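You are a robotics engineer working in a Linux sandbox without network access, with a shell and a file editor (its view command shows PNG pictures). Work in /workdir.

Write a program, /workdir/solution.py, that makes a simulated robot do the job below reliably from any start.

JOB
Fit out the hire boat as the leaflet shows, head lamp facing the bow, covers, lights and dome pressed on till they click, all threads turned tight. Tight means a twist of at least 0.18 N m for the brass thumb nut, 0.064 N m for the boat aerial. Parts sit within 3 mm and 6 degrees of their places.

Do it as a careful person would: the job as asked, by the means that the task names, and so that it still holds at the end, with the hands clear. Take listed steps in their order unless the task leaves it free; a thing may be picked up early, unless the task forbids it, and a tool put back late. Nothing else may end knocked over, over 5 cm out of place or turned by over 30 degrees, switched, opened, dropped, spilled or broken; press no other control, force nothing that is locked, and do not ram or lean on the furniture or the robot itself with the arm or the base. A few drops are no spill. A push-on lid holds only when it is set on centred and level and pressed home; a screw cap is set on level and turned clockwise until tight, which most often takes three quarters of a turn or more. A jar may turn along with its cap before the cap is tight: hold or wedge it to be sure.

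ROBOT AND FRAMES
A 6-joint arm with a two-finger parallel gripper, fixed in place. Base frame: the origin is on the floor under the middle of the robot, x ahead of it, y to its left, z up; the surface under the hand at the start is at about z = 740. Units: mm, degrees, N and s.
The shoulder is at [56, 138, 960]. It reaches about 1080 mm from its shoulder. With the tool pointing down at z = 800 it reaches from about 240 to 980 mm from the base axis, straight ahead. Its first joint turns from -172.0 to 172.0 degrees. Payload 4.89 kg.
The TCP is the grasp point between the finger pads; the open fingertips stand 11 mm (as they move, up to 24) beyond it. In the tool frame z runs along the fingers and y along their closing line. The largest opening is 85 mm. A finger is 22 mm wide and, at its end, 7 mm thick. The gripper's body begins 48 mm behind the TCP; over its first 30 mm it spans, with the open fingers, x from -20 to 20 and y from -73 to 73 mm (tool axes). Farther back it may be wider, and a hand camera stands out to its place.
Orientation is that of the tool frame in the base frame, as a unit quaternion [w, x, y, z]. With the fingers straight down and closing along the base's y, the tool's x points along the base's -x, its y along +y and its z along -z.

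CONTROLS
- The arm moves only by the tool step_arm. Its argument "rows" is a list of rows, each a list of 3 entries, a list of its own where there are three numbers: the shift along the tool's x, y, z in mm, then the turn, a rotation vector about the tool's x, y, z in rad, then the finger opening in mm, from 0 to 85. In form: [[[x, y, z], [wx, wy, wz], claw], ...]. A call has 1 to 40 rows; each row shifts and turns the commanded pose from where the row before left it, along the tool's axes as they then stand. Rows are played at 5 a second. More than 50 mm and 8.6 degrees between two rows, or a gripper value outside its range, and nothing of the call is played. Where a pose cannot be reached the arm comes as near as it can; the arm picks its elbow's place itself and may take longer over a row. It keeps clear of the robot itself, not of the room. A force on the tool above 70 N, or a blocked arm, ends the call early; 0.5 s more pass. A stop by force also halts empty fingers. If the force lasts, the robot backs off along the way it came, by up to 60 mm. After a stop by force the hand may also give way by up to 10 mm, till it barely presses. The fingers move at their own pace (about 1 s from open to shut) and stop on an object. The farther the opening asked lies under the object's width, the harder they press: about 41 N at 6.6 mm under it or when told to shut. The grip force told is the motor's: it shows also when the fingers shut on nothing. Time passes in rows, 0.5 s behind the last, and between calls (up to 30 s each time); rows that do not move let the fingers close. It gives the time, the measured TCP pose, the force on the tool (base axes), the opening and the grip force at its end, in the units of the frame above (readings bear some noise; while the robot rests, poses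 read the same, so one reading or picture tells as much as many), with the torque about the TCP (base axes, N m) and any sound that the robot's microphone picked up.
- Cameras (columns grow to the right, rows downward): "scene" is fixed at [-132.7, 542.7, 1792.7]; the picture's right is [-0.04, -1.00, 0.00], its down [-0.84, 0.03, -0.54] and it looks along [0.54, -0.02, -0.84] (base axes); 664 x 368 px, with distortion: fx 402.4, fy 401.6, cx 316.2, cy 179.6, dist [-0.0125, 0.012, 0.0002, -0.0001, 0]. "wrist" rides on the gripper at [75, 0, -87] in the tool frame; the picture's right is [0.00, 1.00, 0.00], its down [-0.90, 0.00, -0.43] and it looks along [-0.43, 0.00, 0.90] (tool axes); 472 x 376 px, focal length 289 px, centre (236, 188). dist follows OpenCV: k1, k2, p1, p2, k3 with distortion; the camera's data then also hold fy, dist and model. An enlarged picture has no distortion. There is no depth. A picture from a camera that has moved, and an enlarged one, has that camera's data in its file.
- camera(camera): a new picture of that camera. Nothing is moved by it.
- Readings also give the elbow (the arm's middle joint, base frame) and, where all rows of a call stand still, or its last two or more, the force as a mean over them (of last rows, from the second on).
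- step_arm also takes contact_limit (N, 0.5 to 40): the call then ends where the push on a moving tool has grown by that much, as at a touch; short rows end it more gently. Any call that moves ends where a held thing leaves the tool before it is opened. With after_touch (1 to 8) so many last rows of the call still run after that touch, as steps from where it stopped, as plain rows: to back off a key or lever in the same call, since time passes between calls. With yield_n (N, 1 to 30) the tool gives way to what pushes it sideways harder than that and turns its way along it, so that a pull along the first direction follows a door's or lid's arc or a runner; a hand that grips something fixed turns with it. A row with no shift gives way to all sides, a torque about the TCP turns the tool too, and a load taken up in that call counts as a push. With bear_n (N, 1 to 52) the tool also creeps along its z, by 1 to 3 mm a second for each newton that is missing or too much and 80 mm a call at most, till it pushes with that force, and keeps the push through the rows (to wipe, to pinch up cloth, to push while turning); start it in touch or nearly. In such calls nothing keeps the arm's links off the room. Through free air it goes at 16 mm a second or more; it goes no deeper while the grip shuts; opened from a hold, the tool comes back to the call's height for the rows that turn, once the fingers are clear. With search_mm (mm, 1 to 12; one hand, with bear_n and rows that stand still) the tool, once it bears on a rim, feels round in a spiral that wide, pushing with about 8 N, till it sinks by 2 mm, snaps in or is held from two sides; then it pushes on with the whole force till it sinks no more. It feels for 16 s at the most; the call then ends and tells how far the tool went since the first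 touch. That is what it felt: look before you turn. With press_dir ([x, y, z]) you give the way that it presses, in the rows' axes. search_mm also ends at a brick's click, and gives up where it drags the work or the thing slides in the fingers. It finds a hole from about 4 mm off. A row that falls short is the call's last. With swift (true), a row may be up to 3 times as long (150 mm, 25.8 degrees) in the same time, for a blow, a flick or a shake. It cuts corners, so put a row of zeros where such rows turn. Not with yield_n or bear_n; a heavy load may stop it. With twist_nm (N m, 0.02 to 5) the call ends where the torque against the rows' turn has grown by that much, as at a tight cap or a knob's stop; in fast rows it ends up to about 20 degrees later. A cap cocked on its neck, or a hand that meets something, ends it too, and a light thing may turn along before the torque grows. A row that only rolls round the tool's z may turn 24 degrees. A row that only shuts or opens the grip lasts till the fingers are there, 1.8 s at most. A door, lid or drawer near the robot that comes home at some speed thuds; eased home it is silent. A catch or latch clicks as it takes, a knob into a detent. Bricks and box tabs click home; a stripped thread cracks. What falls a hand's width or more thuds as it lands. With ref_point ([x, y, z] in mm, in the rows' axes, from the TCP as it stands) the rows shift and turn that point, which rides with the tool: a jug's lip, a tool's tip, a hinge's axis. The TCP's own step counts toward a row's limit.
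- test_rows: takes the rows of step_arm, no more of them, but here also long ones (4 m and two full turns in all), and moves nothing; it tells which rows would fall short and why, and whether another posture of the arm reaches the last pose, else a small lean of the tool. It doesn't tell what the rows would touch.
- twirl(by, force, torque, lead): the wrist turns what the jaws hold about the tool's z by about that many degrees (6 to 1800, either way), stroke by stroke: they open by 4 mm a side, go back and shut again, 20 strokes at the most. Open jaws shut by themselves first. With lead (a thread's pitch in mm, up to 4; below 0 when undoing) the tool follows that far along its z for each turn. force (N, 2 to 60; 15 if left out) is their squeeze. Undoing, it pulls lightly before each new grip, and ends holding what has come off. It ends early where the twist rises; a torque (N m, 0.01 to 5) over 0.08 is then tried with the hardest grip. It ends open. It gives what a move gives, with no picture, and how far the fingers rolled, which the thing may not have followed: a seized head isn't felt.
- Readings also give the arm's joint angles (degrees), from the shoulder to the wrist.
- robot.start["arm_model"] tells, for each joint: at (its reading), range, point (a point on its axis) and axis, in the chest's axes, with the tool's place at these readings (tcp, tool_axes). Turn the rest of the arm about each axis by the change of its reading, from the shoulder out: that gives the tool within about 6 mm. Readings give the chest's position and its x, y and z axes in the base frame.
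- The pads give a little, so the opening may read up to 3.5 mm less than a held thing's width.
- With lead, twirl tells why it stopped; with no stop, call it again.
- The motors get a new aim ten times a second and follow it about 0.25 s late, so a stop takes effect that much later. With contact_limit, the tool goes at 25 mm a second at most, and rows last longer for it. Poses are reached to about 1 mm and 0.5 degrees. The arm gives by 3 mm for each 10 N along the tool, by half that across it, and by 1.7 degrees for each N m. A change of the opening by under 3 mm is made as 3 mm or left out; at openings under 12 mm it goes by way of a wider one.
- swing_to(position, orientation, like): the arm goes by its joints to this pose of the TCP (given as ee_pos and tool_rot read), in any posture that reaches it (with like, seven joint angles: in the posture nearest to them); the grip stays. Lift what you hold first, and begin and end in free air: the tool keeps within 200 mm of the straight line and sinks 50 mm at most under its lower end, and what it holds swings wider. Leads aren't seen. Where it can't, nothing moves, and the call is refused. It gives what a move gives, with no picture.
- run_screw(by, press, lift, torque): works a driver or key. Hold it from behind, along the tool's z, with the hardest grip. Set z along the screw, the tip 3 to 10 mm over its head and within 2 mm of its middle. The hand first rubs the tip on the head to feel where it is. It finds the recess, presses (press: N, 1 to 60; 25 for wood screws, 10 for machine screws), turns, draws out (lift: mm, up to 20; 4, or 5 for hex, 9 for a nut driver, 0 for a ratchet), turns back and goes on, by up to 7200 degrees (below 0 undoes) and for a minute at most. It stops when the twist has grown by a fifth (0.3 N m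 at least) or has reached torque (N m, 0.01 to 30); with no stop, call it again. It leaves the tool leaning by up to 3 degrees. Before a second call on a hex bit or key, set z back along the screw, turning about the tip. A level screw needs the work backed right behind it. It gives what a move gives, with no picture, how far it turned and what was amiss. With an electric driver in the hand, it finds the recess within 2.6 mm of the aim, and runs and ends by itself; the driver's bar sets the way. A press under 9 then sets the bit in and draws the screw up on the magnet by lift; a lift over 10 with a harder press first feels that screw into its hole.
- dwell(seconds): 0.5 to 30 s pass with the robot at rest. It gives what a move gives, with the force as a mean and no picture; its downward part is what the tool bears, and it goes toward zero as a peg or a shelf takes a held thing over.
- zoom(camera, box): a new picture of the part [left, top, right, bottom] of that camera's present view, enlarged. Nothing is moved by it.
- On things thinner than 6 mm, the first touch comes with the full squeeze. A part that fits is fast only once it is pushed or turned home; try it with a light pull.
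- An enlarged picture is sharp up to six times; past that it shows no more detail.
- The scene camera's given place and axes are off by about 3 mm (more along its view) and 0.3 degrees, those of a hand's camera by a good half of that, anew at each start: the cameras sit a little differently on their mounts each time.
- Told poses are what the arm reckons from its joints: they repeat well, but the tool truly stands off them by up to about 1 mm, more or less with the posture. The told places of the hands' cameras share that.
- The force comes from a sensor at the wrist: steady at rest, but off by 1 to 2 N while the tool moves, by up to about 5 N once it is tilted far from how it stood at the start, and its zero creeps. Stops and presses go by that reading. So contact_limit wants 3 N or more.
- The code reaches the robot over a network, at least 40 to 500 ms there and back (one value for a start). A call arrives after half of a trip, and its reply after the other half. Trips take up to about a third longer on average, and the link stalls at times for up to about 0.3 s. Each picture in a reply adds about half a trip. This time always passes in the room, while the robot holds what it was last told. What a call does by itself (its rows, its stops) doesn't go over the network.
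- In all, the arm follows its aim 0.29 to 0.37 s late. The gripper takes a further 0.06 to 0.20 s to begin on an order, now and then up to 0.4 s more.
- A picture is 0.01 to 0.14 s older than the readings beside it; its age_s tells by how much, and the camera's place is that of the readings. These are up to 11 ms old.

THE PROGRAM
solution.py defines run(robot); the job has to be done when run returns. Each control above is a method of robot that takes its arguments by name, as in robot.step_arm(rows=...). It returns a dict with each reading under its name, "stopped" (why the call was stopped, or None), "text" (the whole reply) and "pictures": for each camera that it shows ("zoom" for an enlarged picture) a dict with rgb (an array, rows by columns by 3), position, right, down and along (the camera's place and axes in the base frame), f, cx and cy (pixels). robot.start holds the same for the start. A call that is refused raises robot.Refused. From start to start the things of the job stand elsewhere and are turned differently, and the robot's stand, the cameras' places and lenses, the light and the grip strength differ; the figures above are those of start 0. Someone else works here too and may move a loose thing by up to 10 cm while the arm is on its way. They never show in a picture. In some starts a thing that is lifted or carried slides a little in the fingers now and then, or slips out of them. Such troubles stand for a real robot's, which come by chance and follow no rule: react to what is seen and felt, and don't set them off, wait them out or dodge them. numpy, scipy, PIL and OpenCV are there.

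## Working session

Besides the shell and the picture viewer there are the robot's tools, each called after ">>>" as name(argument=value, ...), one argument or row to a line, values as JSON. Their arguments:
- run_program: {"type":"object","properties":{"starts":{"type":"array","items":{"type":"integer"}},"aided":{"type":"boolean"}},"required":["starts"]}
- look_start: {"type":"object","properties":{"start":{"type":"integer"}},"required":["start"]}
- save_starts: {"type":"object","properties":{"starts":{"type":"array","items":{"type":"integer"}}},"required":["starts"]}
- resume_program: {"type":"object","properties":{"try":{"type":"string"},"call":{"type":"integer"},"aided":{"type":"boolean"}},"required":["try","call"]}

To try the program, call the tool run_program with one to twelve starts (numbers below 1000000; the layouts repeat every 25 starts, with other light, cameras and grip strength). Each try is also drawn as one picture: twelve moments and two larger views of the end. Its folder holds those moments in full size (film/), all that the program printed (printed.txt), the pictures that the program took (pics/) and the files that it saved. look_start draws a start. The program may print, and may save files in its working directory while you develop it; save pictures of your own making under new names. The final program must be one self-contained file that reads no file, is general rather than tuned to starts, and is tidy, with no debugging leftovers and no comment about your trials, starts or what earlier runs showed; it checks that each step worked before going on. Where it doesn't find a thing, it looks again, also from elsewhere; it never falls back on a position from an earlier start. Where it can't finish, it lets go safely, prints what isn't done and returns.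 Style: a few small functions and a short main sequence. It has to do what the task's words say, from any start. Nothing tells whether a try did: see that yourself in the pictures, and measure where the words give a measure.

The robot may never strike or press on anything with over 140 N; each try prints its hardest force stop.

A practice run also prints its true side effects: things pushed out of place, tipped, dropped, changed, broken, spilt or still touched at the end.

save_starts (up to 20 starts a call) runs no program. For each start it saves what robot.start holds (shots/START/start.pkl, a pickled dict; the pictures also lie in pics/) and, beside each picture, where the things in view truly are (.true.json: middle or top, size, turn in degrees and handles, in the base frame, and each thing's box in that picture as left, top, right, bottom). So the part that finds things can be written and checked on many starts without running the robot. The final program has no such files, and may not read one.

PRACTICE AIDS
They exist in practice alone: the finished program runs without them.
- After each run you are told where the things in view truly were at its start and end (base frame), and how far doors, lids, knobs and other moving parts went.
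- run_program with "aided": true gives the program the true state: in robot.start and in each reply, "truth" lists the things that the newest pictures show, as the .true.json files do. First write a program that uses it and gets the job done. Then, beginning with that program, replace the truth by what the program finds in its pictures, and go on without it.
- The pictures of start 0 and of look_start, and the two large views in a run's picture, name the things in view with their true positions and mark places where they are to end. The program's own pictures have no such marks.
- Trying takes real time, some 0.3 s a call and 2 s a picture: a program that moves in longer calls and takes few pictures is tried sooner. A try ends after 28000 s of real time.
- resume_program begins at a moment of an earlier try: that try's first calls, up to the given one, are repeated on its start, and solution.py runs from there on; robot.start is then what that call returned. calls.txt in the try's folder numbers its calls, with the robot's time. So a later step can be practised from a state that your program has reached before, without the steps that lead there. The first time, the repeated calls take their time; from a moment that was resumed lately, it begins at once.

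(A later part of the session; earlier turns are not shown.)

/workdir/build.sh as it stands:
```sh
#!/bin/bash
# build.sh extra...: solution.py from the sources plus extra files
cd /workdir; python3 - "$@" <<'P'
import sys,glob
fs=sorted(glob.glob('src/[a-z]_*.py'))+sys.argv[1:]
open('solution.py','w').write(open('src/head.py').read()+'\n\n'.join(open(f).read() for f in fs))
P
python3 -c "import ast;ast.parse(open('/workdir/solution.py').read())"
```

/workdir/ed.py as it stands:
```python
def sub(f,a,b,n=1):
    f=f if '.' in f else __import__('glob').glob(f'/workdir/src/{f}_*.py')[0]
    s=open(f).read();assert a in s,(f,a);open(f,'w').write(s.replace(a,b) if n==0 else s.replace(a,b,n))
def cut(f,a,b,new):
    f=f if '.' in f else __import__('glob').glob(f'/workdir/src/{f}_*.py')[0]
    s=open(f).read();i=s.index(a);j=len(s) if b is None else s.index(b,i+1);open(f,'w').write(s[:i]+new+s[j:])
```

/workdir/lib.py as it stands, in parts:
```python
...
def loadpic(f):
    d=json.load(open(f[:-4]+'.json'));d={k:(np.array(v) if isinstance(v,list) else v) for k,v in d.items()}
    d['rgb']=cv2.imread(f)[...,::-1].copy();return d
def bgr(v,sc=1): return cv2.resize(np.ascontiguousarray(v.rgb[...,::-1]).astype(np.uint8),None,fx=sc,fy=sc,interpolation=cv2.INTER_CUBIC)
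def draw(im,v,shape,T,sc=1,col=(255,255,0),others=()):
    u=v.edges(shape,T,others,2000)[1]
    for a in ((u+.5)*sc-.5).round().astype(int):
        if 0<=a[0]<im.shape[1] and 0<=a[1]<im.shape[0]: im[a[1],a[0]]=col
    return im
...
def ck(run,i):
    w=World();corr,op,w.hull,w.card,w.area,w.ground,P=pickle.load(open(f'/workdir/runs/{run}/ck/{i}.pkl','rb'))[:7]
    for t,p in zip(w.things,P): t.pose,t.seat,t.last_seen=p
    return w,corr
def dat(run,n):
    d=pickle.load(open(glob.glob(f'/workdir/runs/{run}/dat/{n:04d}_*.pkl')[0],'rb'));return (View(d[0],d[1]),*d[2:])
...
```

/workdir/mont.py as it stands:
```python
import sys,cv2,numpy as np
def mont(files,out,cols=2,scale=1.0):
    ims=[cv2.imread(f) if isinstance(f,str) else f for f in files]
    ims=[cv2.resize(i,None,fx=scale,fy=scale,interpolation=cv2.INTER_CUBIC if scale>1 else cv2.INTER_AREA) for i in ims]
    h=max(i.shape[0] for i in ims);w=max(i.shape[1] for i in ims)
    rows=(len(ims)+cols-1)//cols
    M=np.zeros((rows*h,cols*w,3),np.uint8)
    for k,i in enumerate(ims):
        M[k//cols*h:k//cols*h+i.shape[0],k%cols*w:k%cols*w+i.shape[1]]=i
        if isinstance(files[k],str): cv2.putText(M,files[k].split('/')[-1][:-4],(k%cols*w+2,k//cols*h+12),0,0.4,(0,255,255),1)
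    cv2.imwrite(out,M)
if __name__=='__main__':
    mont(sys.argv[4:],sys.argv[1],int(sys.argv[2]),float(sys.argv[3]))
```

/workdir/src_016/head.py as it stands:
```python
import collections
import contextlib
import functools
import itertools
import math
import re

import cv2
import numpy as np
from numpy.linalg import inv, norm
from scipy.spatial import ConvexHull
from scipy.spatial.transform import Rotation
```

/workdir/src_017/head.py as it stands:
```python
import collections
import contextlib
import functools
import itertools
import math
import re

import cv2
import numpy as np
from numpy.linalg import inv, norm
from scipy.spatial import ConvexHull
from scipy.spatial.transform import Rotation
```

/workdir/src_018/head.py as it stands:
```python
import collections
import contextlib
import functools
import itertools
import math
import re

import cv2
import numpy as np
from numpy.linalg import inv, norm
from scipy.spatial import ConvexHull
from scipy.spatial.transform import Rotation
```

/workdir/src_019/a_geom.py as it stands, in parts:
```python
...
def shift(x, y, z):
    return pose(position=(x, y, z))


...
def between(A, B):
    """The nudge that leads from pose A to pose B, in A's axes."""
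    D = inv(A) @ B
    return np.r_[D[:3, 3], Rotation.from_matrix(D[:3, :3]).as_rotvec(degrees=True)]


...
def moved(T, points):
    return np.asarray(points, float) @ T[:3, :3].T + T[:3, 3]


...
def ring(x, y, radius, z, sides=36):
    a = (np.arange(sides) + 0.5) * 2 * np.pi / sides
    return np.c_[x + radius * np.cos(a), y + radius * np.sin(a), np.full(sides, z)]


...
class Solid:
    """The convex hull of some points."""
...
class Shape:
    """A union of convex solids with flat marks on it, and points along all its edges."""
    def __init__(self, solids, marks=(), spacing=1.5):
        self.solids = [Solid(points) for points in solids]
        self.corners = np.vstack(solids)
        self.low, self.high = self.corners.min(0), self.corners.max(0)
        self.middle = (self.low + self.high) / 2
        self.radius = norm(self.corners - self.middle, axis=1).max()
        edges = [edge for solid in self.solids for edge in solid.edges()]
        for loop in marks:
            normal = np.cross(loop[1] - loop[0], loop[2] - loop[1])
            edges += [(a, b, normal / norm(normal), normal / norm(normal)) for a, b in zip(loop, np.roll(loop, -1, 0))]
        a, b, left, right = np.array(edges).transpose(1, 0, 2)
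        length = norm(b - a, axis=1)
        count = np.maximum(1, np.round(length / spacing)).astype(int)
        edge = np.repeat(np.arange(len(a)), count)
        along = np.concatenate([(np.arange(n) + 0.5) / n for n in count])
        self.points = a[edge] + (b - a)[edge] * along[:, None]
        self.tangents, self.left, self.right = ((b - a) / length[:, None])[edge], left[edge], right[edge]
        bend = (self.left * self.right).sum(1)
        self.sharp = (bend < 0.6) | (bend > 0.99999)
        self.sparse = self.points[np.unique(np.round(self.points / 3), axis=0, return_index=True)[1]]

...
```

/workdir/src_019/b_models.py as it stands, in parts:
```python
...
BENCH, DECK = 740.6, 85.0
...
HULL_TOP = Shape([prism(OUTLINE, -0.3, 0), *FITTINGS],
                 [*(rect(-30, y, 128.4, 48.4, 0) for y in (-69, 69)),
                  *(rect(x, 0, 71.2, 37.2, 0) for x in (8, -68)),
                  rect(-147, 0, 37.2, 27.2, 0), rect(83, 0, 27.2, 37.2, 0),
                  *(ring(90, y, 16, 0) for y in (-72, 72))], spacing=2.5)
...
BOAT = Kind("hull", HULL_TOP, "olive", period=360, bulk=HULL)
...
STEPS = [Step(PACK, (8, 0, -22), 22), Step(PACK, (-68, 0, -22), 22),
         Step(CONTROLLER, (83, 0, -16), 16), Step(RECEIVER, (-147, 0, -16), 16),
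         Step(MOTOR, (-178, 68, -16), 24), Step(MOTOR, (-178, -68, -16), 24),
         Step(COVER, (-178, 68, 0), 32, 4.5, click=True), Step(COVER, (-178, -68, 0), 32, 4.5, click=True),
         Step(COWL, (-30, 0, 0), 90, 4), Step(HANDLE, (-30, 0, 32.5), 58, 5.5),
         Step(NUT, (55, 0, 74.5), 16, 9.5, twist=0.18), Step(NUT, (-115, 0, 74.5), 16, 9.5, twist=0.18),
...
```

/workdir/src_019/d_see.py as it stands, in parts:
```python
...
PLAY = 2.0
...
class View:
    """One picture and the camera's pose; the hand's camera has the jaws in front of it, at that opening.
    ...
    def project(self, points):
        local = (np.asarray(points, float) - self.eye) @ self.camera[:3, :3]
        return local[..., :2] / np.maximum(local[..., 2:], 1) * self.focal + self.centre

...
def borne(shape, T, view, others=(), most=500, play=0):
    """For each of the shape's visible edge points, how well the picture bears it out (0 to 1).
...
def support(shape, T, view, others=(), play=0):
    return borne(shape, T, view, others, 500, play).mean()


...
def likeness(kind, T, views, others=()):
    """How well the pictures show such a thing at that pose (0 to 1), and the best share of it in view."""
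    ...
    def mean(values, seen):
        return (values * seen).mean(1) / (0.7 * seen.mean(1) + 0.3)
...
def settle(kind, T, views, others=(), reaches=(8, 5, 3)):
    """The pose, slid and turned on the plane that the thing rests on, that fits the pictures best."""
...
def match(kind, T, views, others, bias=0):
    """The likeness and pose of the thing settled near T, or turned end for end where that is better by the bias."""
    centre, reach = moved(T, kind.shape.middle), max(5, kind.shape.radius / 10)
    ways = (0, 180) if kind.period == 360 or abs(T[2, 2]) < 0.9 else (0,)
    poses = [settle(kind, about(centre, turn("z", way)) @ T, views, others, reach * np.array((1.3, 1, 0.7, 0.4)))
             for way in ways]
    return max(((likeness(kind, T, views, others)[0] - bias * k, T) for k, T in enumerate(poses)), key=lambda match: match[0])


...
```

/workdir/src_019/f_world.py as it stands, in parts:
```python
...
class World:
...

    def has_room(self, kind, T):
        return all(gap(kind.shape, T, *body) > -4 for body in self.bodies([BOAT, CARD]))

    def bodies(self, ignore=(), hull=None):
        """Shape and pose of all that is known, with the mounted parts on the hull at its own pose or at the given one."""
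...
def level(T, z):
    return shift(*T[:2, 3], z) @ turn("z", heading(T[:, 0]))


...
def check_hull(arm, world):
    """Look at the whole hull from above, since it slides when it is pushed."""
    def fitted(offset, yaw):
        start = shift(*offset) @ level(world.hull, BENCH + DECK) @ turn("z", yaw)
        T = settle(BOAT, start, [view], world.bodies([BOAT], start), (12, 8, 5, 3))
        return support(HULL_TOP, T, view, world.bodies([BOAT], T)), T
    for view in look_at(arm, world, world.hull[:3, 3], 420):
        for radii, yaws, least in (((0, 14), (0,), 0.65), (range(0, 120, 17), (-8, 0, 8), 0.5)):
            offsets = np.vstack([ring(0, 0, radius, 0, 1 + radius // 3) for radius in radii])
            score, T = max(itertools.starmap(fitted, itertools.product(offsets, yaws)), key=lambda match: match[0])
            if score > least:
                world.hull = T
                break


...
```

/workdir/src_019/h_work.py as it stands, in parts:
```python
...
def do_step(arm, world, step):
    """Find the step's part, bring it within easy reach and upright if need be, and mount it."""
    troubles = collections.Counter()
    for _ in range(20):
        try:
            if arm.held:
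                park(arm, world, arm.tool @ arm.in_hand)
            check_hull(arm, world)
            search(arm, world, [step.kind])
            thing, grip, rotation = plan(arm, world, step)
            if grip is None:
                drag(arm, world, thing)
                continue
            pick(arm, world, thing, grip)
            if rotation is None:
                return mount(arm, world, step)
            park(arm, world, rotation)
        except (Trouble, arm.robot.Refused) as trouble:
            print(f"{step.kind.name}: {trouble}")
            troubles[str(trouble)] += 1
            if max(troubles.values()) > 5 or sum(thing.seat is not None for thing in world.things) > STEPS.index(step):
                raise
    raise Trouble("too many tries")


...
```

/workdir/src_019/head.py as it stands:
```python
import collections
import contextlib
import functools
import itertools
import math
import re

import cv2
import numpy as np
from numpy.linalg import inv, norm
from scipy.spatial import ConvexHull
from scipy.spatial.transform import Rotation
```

```bash
cd /workdir; cat > tmp/z2.py <<'E'
import sys;sys.path.insert(0,'/workdir')
from lib import *
w,_=ck('019_start102',18);ims=[]
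for n in (1124,1136):
    v,T=dat('019_start102',n);im=bgr(v,1.5);w.hull=T;draw(im,v,HULL_TOP,T,1.5,others=w.bodies([BOAT]));ims.append(im)
cv2.imwrite('tmp/a.png',np.hstack(ims))
E
python3 tmp/z2.py; grep -h overview runs/019_start*/log.txt | awk '{print}' | sed 's/.*overview//' | sort | wc -l; grep -c overview runs/019_start*/log.txt
```

```text
15
runs/019_start101/log.txt:0
runs/019_start102/log.txt:11
runs/019_start103/log.txt:0
runs/019_start105/log.txt:0
runs/019_start106/log.txt:1
runs/019_start107/log.txt:2
runs/019_start109/log.txt:0
runs/019_start111/log.txt:0
runs/019_start75/log.txt:0
runs/019_start79/log.txt:0
runs/019_start83/log.txt:1
runs/019_start85/log.txt:0
```

View /workdir/tmp/a.png

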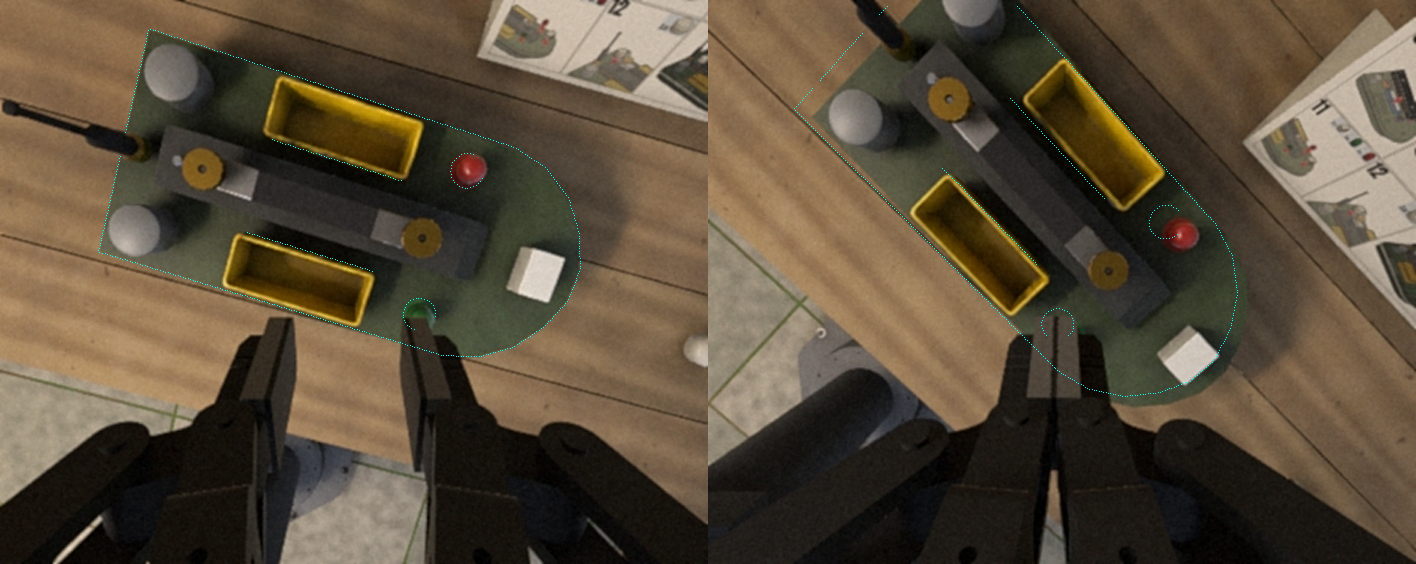

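```bash
cd /workdir; cat > tmp/z3.py <<'E'
import sys;sys.path.insert(0,'/workdir')
from lib import *
for run,i,ns in (('019_start102',18,(1124,1136)),('019_start102',17,(1018,1052,1087)),('019_start102',16,(813,826,877,892,978))):
  w,_=ck(run,i)
  for n in ns:
    v,T=dat(run,n);res=[]
    for off in np.vstack([ring(0,0,r,0,1+r//3) for r in (0,14,17,34)]):
        st=shift(*off)@level(w.hull,BENCH+DECK);P=settle(BOAT,st,[v],w.bodies([BOAT],st),(12,8,5,3))
        s=support(HULL_TOP,P,v,w.bodies([BOAT],P));d=norm(between(w.hull,P)[:2])
        ps=np.mean([support(t.kind.shape,P@t.seat,v,(),PLAY) for t in w.things[6:] if t.seat is not None])
        res.append((round(s,2),round(d),round(ps,2)))
    print(n,sorted(set(res),reverse=True)[:7])
E
python3 tmp/z3.py | sed 's/np.float[0-9]*//g'
```

```text
1124 [((0.65), 1, (0.84)), ((0.62), 1, (0.84)), ((0.61), 3, (0.54)), ((0.51), 6, (0.41)), ((0.5), 16, (0.38)), ((0.49), 7, (0.4)), ((0.47), 37, (0.33))]
1136 [((0.56), 1, (0.82)), ((0.51), 16, (0.38)), ((0.48), 33, (0.34)), ((0.46), 8, (0.37)), ((0.44), 35, (0.37)), ((0.43), 13, (0.47)), ((0.42), 41, (0.31))]
1018 [((0.6), 1, (0.73)), ((0.49), 10, (0.42)), ((0.48), 34, (0.33)), ((0.48), 17, (0.4)), ((0.47), 7, (0.4)), ((0.46), 11, (0.47)), ((0.46), 7, (0.39))]
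1052 [((0.58), 0, (0.81)), ((0.43), 16, (0.43)), ((0.41), 36, (0.38)), ((0.4), 34, (0.4)), ((0.4), 11, (0.51)), ((0.4), 6, (0.38)), ((0.38), 38, (0.31))]
1087 [((0.57), 0, (0.82)), ((0.53), 3, (0.5)), ((0.44), 34, (0.37)), ((0.44), 16, (0.41)), ((0.44), 6, (0.38)), ((0.41), 11, (0.5)), ((0.4), 37, (0.31))]
813 [((0.56), 1, (0.81)), ((0.46), 34, (0.39)), ((0.45), 13, (0.44)), ((0.44), 10, (0.4)), ((0.41), 33, (0.43)), ((0.39), 17, (0.48)), ((0.39), 10, (0.34))]
826 [((0.6), 0, (0.77)), ((0.51), 12, (0.43)), ((0.47), 32, (0.32)), ((0.4), 11, (0.48)), ((0.39), 34, (0.37)), ((0.38), 11, (0.48)), ((0.38), 8, (0.43))]
877 [((0.6), 0, (0.85)), ((0.45), 7, (0.36)), ((0.41), 7, (0.37)), ((0.38), 15, (0.44)), ((0.38), 14, (0.5)), ((0.37), 9, (0.39)), ((0.35), 9, (0.39))]
892 [((0.55), 1, (0.81)), ((0.53), 17, (0.43)), ((0.45), 36, (0.33)), ((0.43), 8, (0.4)), ((0.41), 11, (0.45)), ((0.4), 10, (0.37)), ((0.4), 9, (0.32))]
978 [((0.57), 0, (0.83)), ((0.41), 15, (0.43)), ((0.41), 7, (0.37)), ((0.39), 34, (0.39)), ((0.36), 37, (0.32)), ((0.36), 36, (0.44)), ((0.36), 9, (0.32))]
```

```bash
cd /workdir; cat ed.py; ls runs/019_start101/pics | head -8; cat runs/019_start101/pics/$(ls runs/019_start101/pics | sed -n 31p) | head -c 600; echo; head -12 runs/019_start101/calls.txt | cut -c1-150; ls runs/01[6-9]_*/dat/*over* | wc -l
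```

```text
def sub(f,a,b,n=1):
    f=f if '.' in f else __import__('glob').glob(f'/workdir/src/{f}_*.py')[0]
    s=open(f).read();assert a in s,(f,a);open(f,'w').write(s.replace(a,b) if n==0 else s.replace(a,b,n))
def cut(f,a,b,new):
    f=f if '.' in f else __import__('glob').glob(f'/workdir/src/{f}_*.py')[0]
    s=open(f).read();i=s.index(a);j=len(s) if b is None else s.index(b,i+1);open(f,'w').write(s[:i]+new+s[j:])
000_scene.json
000_scene.png
000_wrist.json
000_wrist.png
001_wrist.json
001_wrist.png
003_wrist.json
003_wrist.png
{"position": [787.2, 156.6, 978.5], "right": [0.9786, -0.2058, -0.0019], "down": [-0.1849, -0.8833, 0.4308], "along": [-0.0903, -0.4213, -0.9025], "f": 288.6, "cx": 236.0, "cy": 188.0, "age_s": 0.049}
1 0.1 s camera
2 1.4 s dwell
3 1.6 s camera
4 1.9 s camera
5 11.1 s step_arm
6 12.2 s dwell
7 12.4 s camera
8 16.4 s step_arm
9 17.6 s dwell
10 17.8 s camera
11 21.9 s step_arm
12 23.1 s dwell
27
```

```bash
cd /workdir; python3 - <<'E'
from ed import *
sub('a',"""        self.solids = [Solid(points) for points in solids]
""","""        self.solids, self.marks = [Solid(points) for points in solids], marks
""")
sub('f',"""    def has_room(self""","""    def mounted(self):
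        return [thing for thing in self.things if thing.seat is not None]

    def boat(self):
        \"\"\"The hull's top and the parts mounted so far, as one shape.\"\"\"
        parts = [(HULL_TOP, np.eye(4)), *((thing.kind.shape, thing.seat) for thing in self.mounted())]
        return Shape([moved(T, solid.corners) for shape, T in parts for solid in shape.solids],
                     [moved(T, loop) for shape, T in parts for loop in shape.marks], spacing=2.5)

    def has_room(self""")
sub('f',"""        return support(HULL_TOP, T, view, world.bodies([BOAT], T)), T
    for view""","""        return support(boat, T, view, world.bodies([BOAT, *world.mounted()])), T
    boat = world.boat()
    for view""")
sub('h',"sum(thing.seat is not None for thing in world.things) > STEPS","len(world.mounted()) > STEPS")
sub('d',"""    \"\"\"The likeness and pose of the thing settled near T, or turned end for end where that is better by the bias.\"\"\"
""","""    \"\"\"The likeness and pose of the thing settled near T, or turned round where that is better by the bias.\"\"\"
""")
sub('d',"""    ways = (0, 180) if kind.period == 360 or abs(T[2, 2]) < 0.9 else (0,)
""","""    ways = range(0, 360, 90 if kind.shape.radius < 25 else 180) if kind.period == 360 or abs(T[2, 2]) < 0.9 else [0]
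""")
sub('d',"""    return max(((likeness(kind, T, views, others)[0] - bias * k, T) for k, T in enumerate(poses)), key=lambda match: match[0])""",
"""    scores = [likeness(kind, T, views, others)[0] - bias * bool(way) for T, way in zip(poses, ways)]
    return max(scores), poses[np.argmax(scores)]""")
E
cat > y17.py <<'E'
from lib import *
def pics(run):
    calls=[l.split() for l in open(f'runs/{run}/calls.txt') if l[0].isdigit()]
    cam=[int(c[0]) for c in calls if c[-1] in('camera','zoom')]
    fs=[f for f in sorted(glob.glob(f'runs/{run}/pics/*.png'),key=lambda f:int(f.split('/')[-1].split('_')[0])) if '/000_' not in f]
    assert len(fs)==len(cam),(len(fs),len(cam));return dict(zip(cam,fs))
if __name__=='__main__':
  for run in sys.argv[1:]:
    P=pics(run);out=[];t0=time.time()
    for f in sorted(glob.glob(f'runs/{run}/ck/p*.pkl'),key=lambda f:int(f.split('/p')[-1][:-4])):
        n=int(f.split('/p')[-1][:-4])
        if n not in P or 'wrist' not in P[n]: continue
        w,corr=ck(run,f'p{n}');v=View(loadpic(P[n]),corr,30)
        if norm(v.project(w.hull[:3,3])-v.centre)>70: continue
        boat=w.boat();res=[]
        for off in np.vstack([ring(0,0,r,0,1+r//3) for r in (0,14,34)]):
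            st=shift(*off)@level(w.hull,BENCH+DECK);T=settle(BOAT,st,[v],w.bodies([BOAT],st),(12,8,5,3))
            res.append((norm(between(w.hull,T)[:2]),support(HULL_TOP,T,v,w.bodies([BOAT],T)),support(boat,T,v,w.bodies([BOAT,*w.mounted()]))))
        r=np.array(res);g=r[:,0]<2.5;b=r[:,0]>5
        out.append(f'{len(w.mounted())}:'+'/'.join('%d-%d'%(100*r[g,k].max(initial=0),100*r[b,k].max(initial=0)) for k in (1,2)))
    print(run,' '.join(out),round(time.time()-t0))
E
(python3 y17.py 019_start102 019_start106 > tmp/o1 2>&1 &  python3 y17.py 019_start107 019_start83 > tmp/o2 2>&1; wait); cat tmp/o1 tmp/o2
```

```text
019_start102 0:85-63/85-63 1:83-58/84-60 1:84-53/84-57 2:81-55/85-58 3:82-57/83-57 4:82-59/83-60 5:84-57/83-54 6:86-60/83-60 7:83-56/83-52 8:85-60/84-56 9:78-55/71-46 10:79-53/75-47 11:80-58/76-49 12:79-55/75-45 13:82-65/75-52 14:71-49/68-49 15:56-44/53-42 16:62-51/63-44 16:61-45/73-45 16:69-44/67-44 16:65-40/67-43 17:60-52/65-44 17:66-42/56-47 17:64-46/64-42 18:63-51/71-43 18
019_start106 0:89-57/89-57 1:87-59/87-60 2:83-55/85-58 3:86-59/85-59 4:82-58/83-59 5:82-53/85-55 6:87-61/84-57 7:84-56/81-55 8:87-60/87-57 8:86-60/86-56 9:80-52/78-46 10:85-44/80-41 11:83-52/80-51 12:86-60/81-55 13:82-46/81-39 14:78-56/79-55 15:76-50/79-54 15:82-53/82-59 16:79-49/80-50 16:82-58/82-55 16:82-60/82-59 17:82-57/83-51 17:81-48/83-50 17:80-63/81-59 18:79-54/82-49 19
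019_start107 0:85-55/85-55 1:82-57/84-59 2:84-55/86-56 3:85-61/86-62 4:85-56/85-60 5:84-55/85-59 5:87-54/86-57 6:87-55/84-56 7:88-68/86-62 8:84-58/86-53 9:84-60/78-52 10:86-55/81-46 11:84-58/77-49 12:87-58/82-48 13:82-55/71-48 14:77-52/76-49 15:74-59/75-51 16:79-53/81-54 16:83-51/79-48 17:78-53/78-49 17:78-46/79-46 18:74-61/79-54 16
019_start83 0:87-55/87-55 1:90-56/90-58 2:88-59/88-60 3:87-59/86-60 3:87-59/87-58 3:86-53/85-57 4:86-60/87-60 5:88-65/86-66 6:88-61/86-60 7:87-66/84-60 8:87-65/89-59 9:83-59/79-57 10:85-46/79-46 11:87-56/82-53 12:86-56/83-54 13:83-67/82-56 14:74-49/74-52 15:75-39/81-43 16:77-52/81-59 16:81-46/85-45 16:82-42/86-46 17:84-53/87-47 17:80-45/84-46 18:77-51/82-54 18
```

```bash
cd /workdir; python3 - <<'E'
from ed import *
sub('a',"""        self.solids, self.marks = [Solid(points) for points in solids], marks
""","""        self.solids = [Solid(points) for points in solids]
""")
cut('f',"    def boat(self):","    def has_room(self","")
sub('f',"""        return support(boat, T, view, world.bodies([BOAT, *world.mounted()])), T
    boat = world.boat()
    for view""","""        parts = [borne(thing.kind.shape, T @ thing.seat, view, world.bodies([thing], T), 40, PLAY) for thing in world.mounted()]
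        return np.concatenate([borne(HULL_TOP, T, view, world.bodies([BOAT], T), 250), *parts]).mean(), T
    for view""")
sub('y17.py',"boat=w.boat();","")
sub('y17.py',"support(boat,T,v,w.bodies([BOAT,*w.mounted()]))","np.concatenate([borne(HULL_TOP, T, v, w.bodies([BOAT], T), 250), *[borne(t.kind.shape, T @ t.seat, v, w.bodies([t], T), 40, PLAY) for t in w.mounted()]]).mean()")
sub('y17.py',"round(time.time()-t0))","'t',round(time.time()-t0))")
E
(python3 y17.py 019_start102 019_start106 > tmp/o1 2>&1 &  python3 y17.py 019_start107 019_start83 > tmp/o2 2>&1; wait); cat tmp/o1 tmp/o2
```

```text
019_start102 0:85-63/86-60 1:83-58/83-61 1:84-53/84-56 2:81-55/86-60 3:82-57/83-61 4:82-59/84-64 5:84-57/87-60 6:86-60/86-62 7:83-56/85-60 8:85-60/87-60 9:78-55/79-52 10:79-53/79-53 11:80-58/81-55 12:79-55/80-52 13:82-65/82-55 14:71-49/71-51 15:56-44/69-50 16:62-51/79-51 16:61-45/77-46 16:69-44/81-51 16:65-40/78-49 17:60-52/77-53 17:66-42/78-55 17:64-46/78-56 18:63-51/79-48 t 25
019_start106 0:89-57/88-58 1:87-59/88-61 2:83-55/86-63 3:86-59/87-63 4:82-58/85-62 5:82-53/86-59 6:87-61/87-64 7:84-56/84-58 8:87-60/89-62 8:86-60/89-62 9:80-52/80-49 10:85-44/83-41 11:83-52/83-50 12:86-60/85-51 13:82-46/84-41 14:78-56/83-53 15:76-50/83-54 15:82-53/86-60 16:79-49/85-48 16:82-58/87-60 16:82-60/87-62 17:82-57/86-52 17:81-48/86-50 17:80-63/84-65 18:79-54/86-50 t 26
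019_start107 0:85-55/84-55 1:82-57/84-59 2:84-55/86-59 3:85-61/87-66 4:85-56/89-63 5:84-55/87-64 5:87-54/88-60 6:87-55/87-61 7:88-68/89-67 8:84-58/88-58 9:84-60/79-56 10:86-55/83-50 11:84-58/81-51 12:87-58/84-50 13:82-55/78-53 14:77-52/82-53 15:74-59/79-50 16:79-53/84-62 16:83-51/86-53 17:78-53/83-50 17:78-46/85-47 18:74-61/81-56 t 22
019_start83 0:87-55/86-55 1:90-56/92-59 2:88-59/91-63 3:87-59/87-64 3:87-59/87-62 3:86-53/86-59 4:86-60/89-63 5:88-65/90-68 6:88-61/89-65 7:87-66/88-66 8:87-65/89-61 9:83-59/82-57 10:85-46/81-41 11:87-56/86-53 12:86-56/86-49 13:83-67/85-59 14:74-49/75-53 15:75-39/85-41 16:77-52/84-60 16:81-46/87-44 16:82-42/87-42 17:84-53/86-44 17:80-45/85-45 18:77-51/84-56 t 24
```

```bash
cd /workdir; python3 - <<'E'
from ed import *
sub('f',"(((0, 14), (0,), 0.65), (range(0, 120, 17), (-8, 0, 8), 0.5))","(((0, 14), (0,), 0.7), (range(0, 120, 17), (-8, 0, 8), 0.6))")
E
cat > tmp/z4.py <<'E'
import sys;sys.path.insert(0,'/workdir')
from y17 import *
for run in sorted(glob.glob('runs/01[89]_*')):
    run=run[5:];P=pics(run)
    for f in sorted(glob.glob(f'runs/{run}/ck/p*.pkl'),key=lambda f:-int(f.split('/p')[-1][:-4])):
        n=int(f.split('/p')[-1][:-4])
        if n not in P or 'wrist' not in P[n]: continue
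        w,corr=ck(run,f'p{n}');v=View(loadpic(P[n]),corr,30)
        if norm(v.project(w.hull[:3,3])-v.centre)>70: continue
        print(run,' '.join('%s:%d/%d'%(t.kind.name[:3],*(100*np.array(likeness(t.kind,w.hull@t.seat,[v],w.bodies([t]))))) for t in w.mounted()[6:]));break
E
python3 tmp/z4.py
```

```text
018_start75 mot:85/99 mot:60/99 cow:63/57 han:16/85 thu:81/99 thu:0/0 aer:51/99 hop:84/99 hop:95/88 hea:98/99 gre:46/99 red:59/99
018_start76 mot:95/99 mot:80/99 cow:74/55 han:16/75 thu:88/99 thu:91/99 aer:65/99 hop:95/99 hop:92/98 hea:98/99 gre:0/0 red:61/99
018_start77 mot:92/99 mot:78/99 cow:68/55 han:15/74 thu:87/99 thu:84/99 aer:61/99 hop:87/99 hop:90/99 hea:97/99 gre:0/0 red:60/99
018_start78 mot:88/99 mot:74/99 cow:72/55 han:15/74 thu:87/99 thu:88/99 aer:68/99 hop:94/99 hop:89/99 hea:97/99 gre:0/0 red:59/99
018_start79 mot:89/99 mot:69/99 cow:71/55 han:17/75 thu:86/99 thu:84/99 aer:56/99 hop:80/99 hop:93/84 hea:97/99 gre:47/99
018_start80 mot:87/99 mot:83/99 cow:68/55 han:17/75 thu:88/99 thu:86/99 aer:56/99 hop:92/99 hop:84/99 hea:97/99 gre:0/0 red:53/99
018_start81 mot:94/99 mot:86/99 cow:71/55 han:15/74 thu:88/99 thu:91/99 aer:64/99 hop:88/99 hop:93/99 hea:98/99 gre:0/0 red:50/99
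018_start82 mot:16/31 mot:74/99 cow:46/46 han:10/74 thu:88/99 thu:64/49 aer:0/0 hop:94/99 hop:81/85 hea:78/78 gre:46/99 red:55/99
018_start83 mot:0/0 mot:66/89 cow:56/50 han:16/75 thu:85/99 thu:85/98 aer:61/87 hop:84/99 hop:94/84 hea:97/64
018_start84 mot:87/99 mot:80/99 cow:67/55 han:14/74 thu:77/99 thu:83/99 aer:59/99 hop:78/99 hop:94/99 hea:97/99 gre:47/91 red:61/99
018_start86 mot:91/99 mot:74/99 cow:72/56 han:17/75 thu:86/99 thu:87/99 aer:61/99 hop:91/99 hop:90/99 hea:98/99 gre:39/42 red:65/99
019_start101 mot:89/99 mot:75/99 cow:68/55 han:16/75 thu:86/99 thu:82/99 aer:59/99 hop:84/99 hop:95/99 hea:97/99 gre:9/24 red:51/99
019_start102 mot:83/99 mot:71/99 cow:67/55 han:14/74 thu:83/99 thu:88/99 aer:53/99 hop:82/99 hop:95/99 hea:94/99 gre:0/0 red:53/99
019_start103 mot:85/99 mot:68/99 cow:71/55 han:16/74 thu:89/99 thu:89/99 aer:64/99 hop:89/99 hop:88/99 hea:98/99 gre:8/20 red:59/99
019_start105 mot:80/99 mot:68/99 cow:64/55 han:16/75 thu:84/99 thu:82/99 aer:58/99 hop:83/99 hop:85/98 hea:97/99 gre:0/0 red:56/99
019_start106 mot:93/99 mot:77/99 cow:75/55 han:15/74 thu:86/99 thu:85/99 aer:59/100 hop:84/99 hop:94/99 hea:98/99 gre:0/0 red:56/99
019_start107 mot:82/99 mot:50/71 cow:41/44 han:9/63 thu:93/99 thu:0/0 aer:0/0 hop:95/99 hop:82/97 hea:85/99 gre:50/99 red:59/99
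019_start109 mot:84/99 mot:68/99 cow:64/56 han:16/74 thu:82/99 thu:83/99 aer:48/99 hop:66/99 hop:90/99 hea:95/99 gre:3/15 red:62/99
019_start111 mot:89/99 mot:72/99 cow:77/55 han:15/75 thu:88/99 thu:88/99 aer:63/99 hop:91/99 hop:91/99 hea:98/99 gre:0/0 red:69/99
019_start75 mot:83/99 mot:58/99 cow:68/55 han:18/75 thu:84/99 thu:88/99 aer:53/99 hop:81/99 hop:91/88 hea:98/99 gre:52/99 red:54/99
019_start79 mot:91/99 mot:73/99 cow:73/55 han:15/74 thu:84/99 thu:86/99 aer:54/99 hop:85/99 hop:92/99 hea:98/99 gre:0/0 red:58/99
019_start83 mot:90/99 mot:67/99 cow:73/56 han:14/75 thu:81/99 thu:85/99 aer:59/100 hop:81/99 hop:94/99 hea:97/99 gre:28/47 red:59/99
019_start85 mot:79/99 mot:75/99 cow:70/55 han:14/75 thu:88/99 thu:88/99 aer:57/99 hop:85/99 hop:94/99 hea:97/99 gre:0/0 red:48/99
```

```bash
cd /workdir; ./build.sh; python3 -m pyflakes solution.py 2>&1 | head; awk 'length>130 {print FILENAME": "FNR": "length}' src/*.py | wc -l; awk 'length>120' src/*.py | wc -l;  awk 'length>130 {print FILENAME":"FNR": "$0}' src/*.py; python3 - <<'E'
import ast,re,collections
s=open('solution.py').read();t=ast.parse(s)
names=collections.Counter(re.findall(r'[A-Za-z_]\w*',s))
for n in ast.walk(t):
    if isinstance(n,(ast.FunctionDef,ast.ClassDef)) and names[n.name]<2: print('unused',n.name)
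    if isinstance(n,ast.Name) and isinstance(n.ctx,ast.Store) and names[n.id]<2: print('unused var',n.id)
    if isinstance(n,ast.Attribute) and isinstance(n.ctx,ast.Store) and len(re.findall(r'\.'+n.attr+r'\b',s))<2: print('unused attr',n.attr)
    if isinstance(n,ast.FunctionDef):
        used={x.id for x in ast.walk(n) if isinstance(x,ast.Name) and isinstance(x.ctx,ast.Load)}
        for a in n.args.args:
            if a.arg not in used and a.arg not in('_','self'): print('unused arg',n.name,a.arg)
        for x in ast.walk(n):
            if isinstance(x,ast.Name) and isinstance(x.ctx,ast.Store) and x.id not in used and x.id!='_': print('unused local',n.name,x.id)
E
```

```text
python3.13: No module named pyflakes
13
45
src/b_models.py:26: PONTOON = np.r_[rect(-52, 68, 346, 36, -DECK), box(-45, 68, 360, 66, -66, -35), rect(162, 62, 2, 28, -63), rect(195, 55, 2, 10, -35)]
src/b_models.py:39:            "blue": ((-2, 0.14, 0), (0.04, 2, 9)), "green": ((-3, -2, 0), (-0.22, 0, 9)), "gilt": ((0, -0.6, 0), (0.22, -0.18, 9)), "any": ((-9, -9, 0), (9, 9, 9))}
src/b_models.py:104:             [*(hold(x, 0, 37, 36) for x in (0, -18, 18)), hold(0, 0, 37, 70, 90), hold(0, 0, 23, 70, 90), hold(0, 0, 23, 36), *end_holds(9, 46)])
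src/b_models.py:112:              "metal", [("any", box(0, 0, 30, 30, -1, 1)), ("gilt", box(0, 0, 30, 30, 15.6, 32)), ("dark", box(0, 0, 30, 30, 39.7, 45))],
src/b_models.py:114: COVER = Kind("motor cover", Shape([lathe(0, 0, (22.9, 0), (22.9, 37.5)), lathe(0, 0, (22.4, 37.5), (19, 39), (10, 40))], [ring(0, 0, 19.5, 0)[::-1]]),
src/b_models.py:117:                           [ring(x, 0, 4.1, 32) for x in (85, -85)], 2), "dark", (), 360, [hold(x, 0, 19, 54) for x in (-10, -25, 10)])
src/b_models.py:141:              ("metal", box(0, 0, 13, 13, -1, 1))], 360, [hold(0, 0, 21, 42), hold(0, 0, 13, 42), hold(0, 0, 17, 31, 90), *end_holds(8, 30)])
src/d_see.py:277:         return max((settle(kind, T, views, others, reaches) for T in poses), key=lambda T: evidence(kind, T, views, others), default=None)
src/g_plan.py:22:     return lean(tool) < MOST_LEAN and abs(tool[2, 1]) < 0.5 and bottom(hand(round(grip.width)), tool) > bottom(kind.shape, T) + 0.8
src/g_plan.py:175:             crowding(world, backed(T @ grip.entry, 4, 40, STAND_OFF), min(85, grip.width + 24), ignore=[thing]) < 2 for grip in samples)
src/g_plan.py:199:         if len(targets) < 60 and min(shape.distance(moved(inv(T), [place + (0, 0, 30)])) for shape, T in world.bodies([thing])) >= FAR:
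src/g_plan.py:217:     handy, middle, skin = handiness(world, thing, thing.pose), moved(thing.pose, thing.shape.middle), moved(thing.pose, thing.kind.skin)
src/g_plan.py:224:     way = cheapest([(norm(place - middle) / 10 + 2 * stretch(place), place - middle) for place in on_bench(world, places)], extra)[1]
unused run
```

```bash
cd /workdir; awk 'length>120 && length<=130 {print FILENAME":"FNR": "$0}' src/*.py; cp solution.py tmp/before_wrap.py
```

```text
src/b_models.py:54:         self.name, self.shape, self.colour, self.period, self.holds, self.rest = name, shape, colour, period, holds, rest
src/b_models.py:110: MOTOR = Kind("drive motor", Shape([lathe(0, 0, (13, 0), (14.05, 1), (14.05, 39.7)), lathe(0, 0, (14.05, 15.8), (14.05, 31.8)),
src/b_models.py:111:                                    lathe(0, 0, (13.4, 39.7), (13.3, 44.5)), lathe(0, 0, (3.6, 44), (3.6, 47.7), sides=24)]),
src/b_models.py:118: HANDLE = Kind("handle", Shape([box(0, 0, 196, 23.8, 32, 42), *(lathe(x, 0, (10.7, 0), (10.7, 33), sides=24) for x in (-85, 85))],
src/b_models.py:131: HOPPER = Kind("hopper", Shape([np.r_[rect(0, 0, 122, 44, 0), rect(0, 0, 129.4, 49.4, 55)]], [rect(0, 0, 124.4, 44.4, 55)]),
src/b_models.py:143: DOME = Kind("dome", Shape([lathe(0, 0, (18.05, 0), (18.05, 15), (16, 19), (11, 21.6), (4, 22.3))], [ring(0, 0, 4.7, 0)[::-1]]),
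src/d_see.py:61:         rays = np.concatenate([(pixels - self.centre) / self.focal, np.ones_like(pixels[..., :1])], -1) @ self.camera[:3, :3].T
src/d_see.py:159:     return facing, view.shows(points, others), sum(view.colour(name)[pixels] * (kind.paint == name) for name in set(kind.paint))
src/d_see.py:257:     """The best of the poses in which the thing lies flat, or one that leans where that fits the pictures clearly better."""
src/d_see.py:261:         return place(fit(kind.shape, views, place, (6, 6, 6, 15, 15, 15 if kind.period else 0.01), (8, 6, 4, 3, 2), others))
src/d_see.py:268:     tilts = [about(kind.shape.middle, turn(axis, angle)) for axis in ("xyz" if kind.period else "xy") for angle in (-20, 20)]
src/d_see.py:289:     ways = [(rest, (0,) if kind.period == 0 and abs(rest[2, 2]) > 0.9 else (0, 90, 180, 270)) for rest in kind.landings()]
src/e_arm.py:65:                 reply = self.robot.zoom(camera="wrist", box=np.r_[centre - half, centre + half].round().astype(int).tolist())
src/e_arm.py:126:     if arm.follow([arm_frames(q)[2] for q in path], pace=25 if arm.held else 48) or abs(between(arm.tool, tool)).max() > 5:
src/e_arm.py:134:         camera = shift(*target) @ turn("z", bearing) @ turn("x", 180 + tilt) @ shift(0, 0, -distance * scale) @ turn("x", -8)
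src/f_world.py:43:         """Shape and pose of all that is known, with the mounted parts on the hull at its own pose or at the given one."""
src/f_world.py:156:         parts = [borne(thing.kind.shape, T @ thing.seat, view, world.bodies([thing], T), 40, PLAY) for thing in world.mounted()]
src/g_plan.py:20:     """Whether, with the thing resting at T, the fingers come from above, close along a fairly level line and clear the ground."""
src/g_plan.py:33:             found.append([Grip(13 - depth + abs(offset) + 2 * rank, tool, tool, width, 0) for offset, tool in tools.items()])
src/g_plan.py:39:     firsts = (next((grip for grip in alike if all(workable(kind, T, grip) for T in rests)), None) for alike in all_grips(kind))
src/g_plan.py:46:         return [(np.eye(4), [grip for grip in grips(kind, T) if lean(grip.tool) < (1 if kind in (NUT, AERIAL) else 16)])]
src/g_plan.py:56:     return [grip._replace(cost=grip.cost + abs(skew) / 2, skew=skew, entry=inv(T) @ about(pads, turn("z", skew)) @ T @ grip.tool)
src/g_plan.py:66:     return 2 * abs(within(points, (-13, -60, -60), (13, 60, fingertip(grip.width) + 2))[:, 1]).max(initial=grip.width / 2)
src/g_plan.py:135:     closed = math.inf if way is None else crowding(world, [tool, *lifted(shift(*way) @ tool, 20)], grip.width, ignore=[thing])
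src/g_plan.py:148:             options.append((grip.cost + slant(thing.pose @ grip.entry) + abs(q[5] - arm.joints[5]) / 50 + 6 * failures, grip))
src/g_plan.py:169:     distinct = {(grip.tool[:3, :3].round(2) + 0).tobytes(): grip for grip in sorted(useful, key=lambda grip: -grip.cost)}
src/g_plan.py:201:             targets += [(remoteness(place), T) for T in (poses * bool(handy(poses[0])) if round_ else filter(handy, poses))]
src/g_plan.py:236:     moves += [(thing, entries(kind, thing.pose, grips(kind, thing.pose), 90 if kind.shape.radius < 25 else 30), thing.pose)
src/g_plan.py:242:             grip = choices and choose_grip(arm, world, thing, choices, parking(world, thing, thing.pose[:3, 3], rotation), 30)
src/h_work.py:186:     """Whether the part gets down to its seat with the tool at that pose; where it bears early, push or feel for the way in."""
src/h_work.py:246:     """Whether pictures show the part on its seat: one from here, or else, with the hull located anew, others from close by."""
src/h_work.py:256:     return any(shown(view) for side in (0, 120, 240) for view in look_at(arm, world, middle, 300, 30, side, shape.radius + 20))
```

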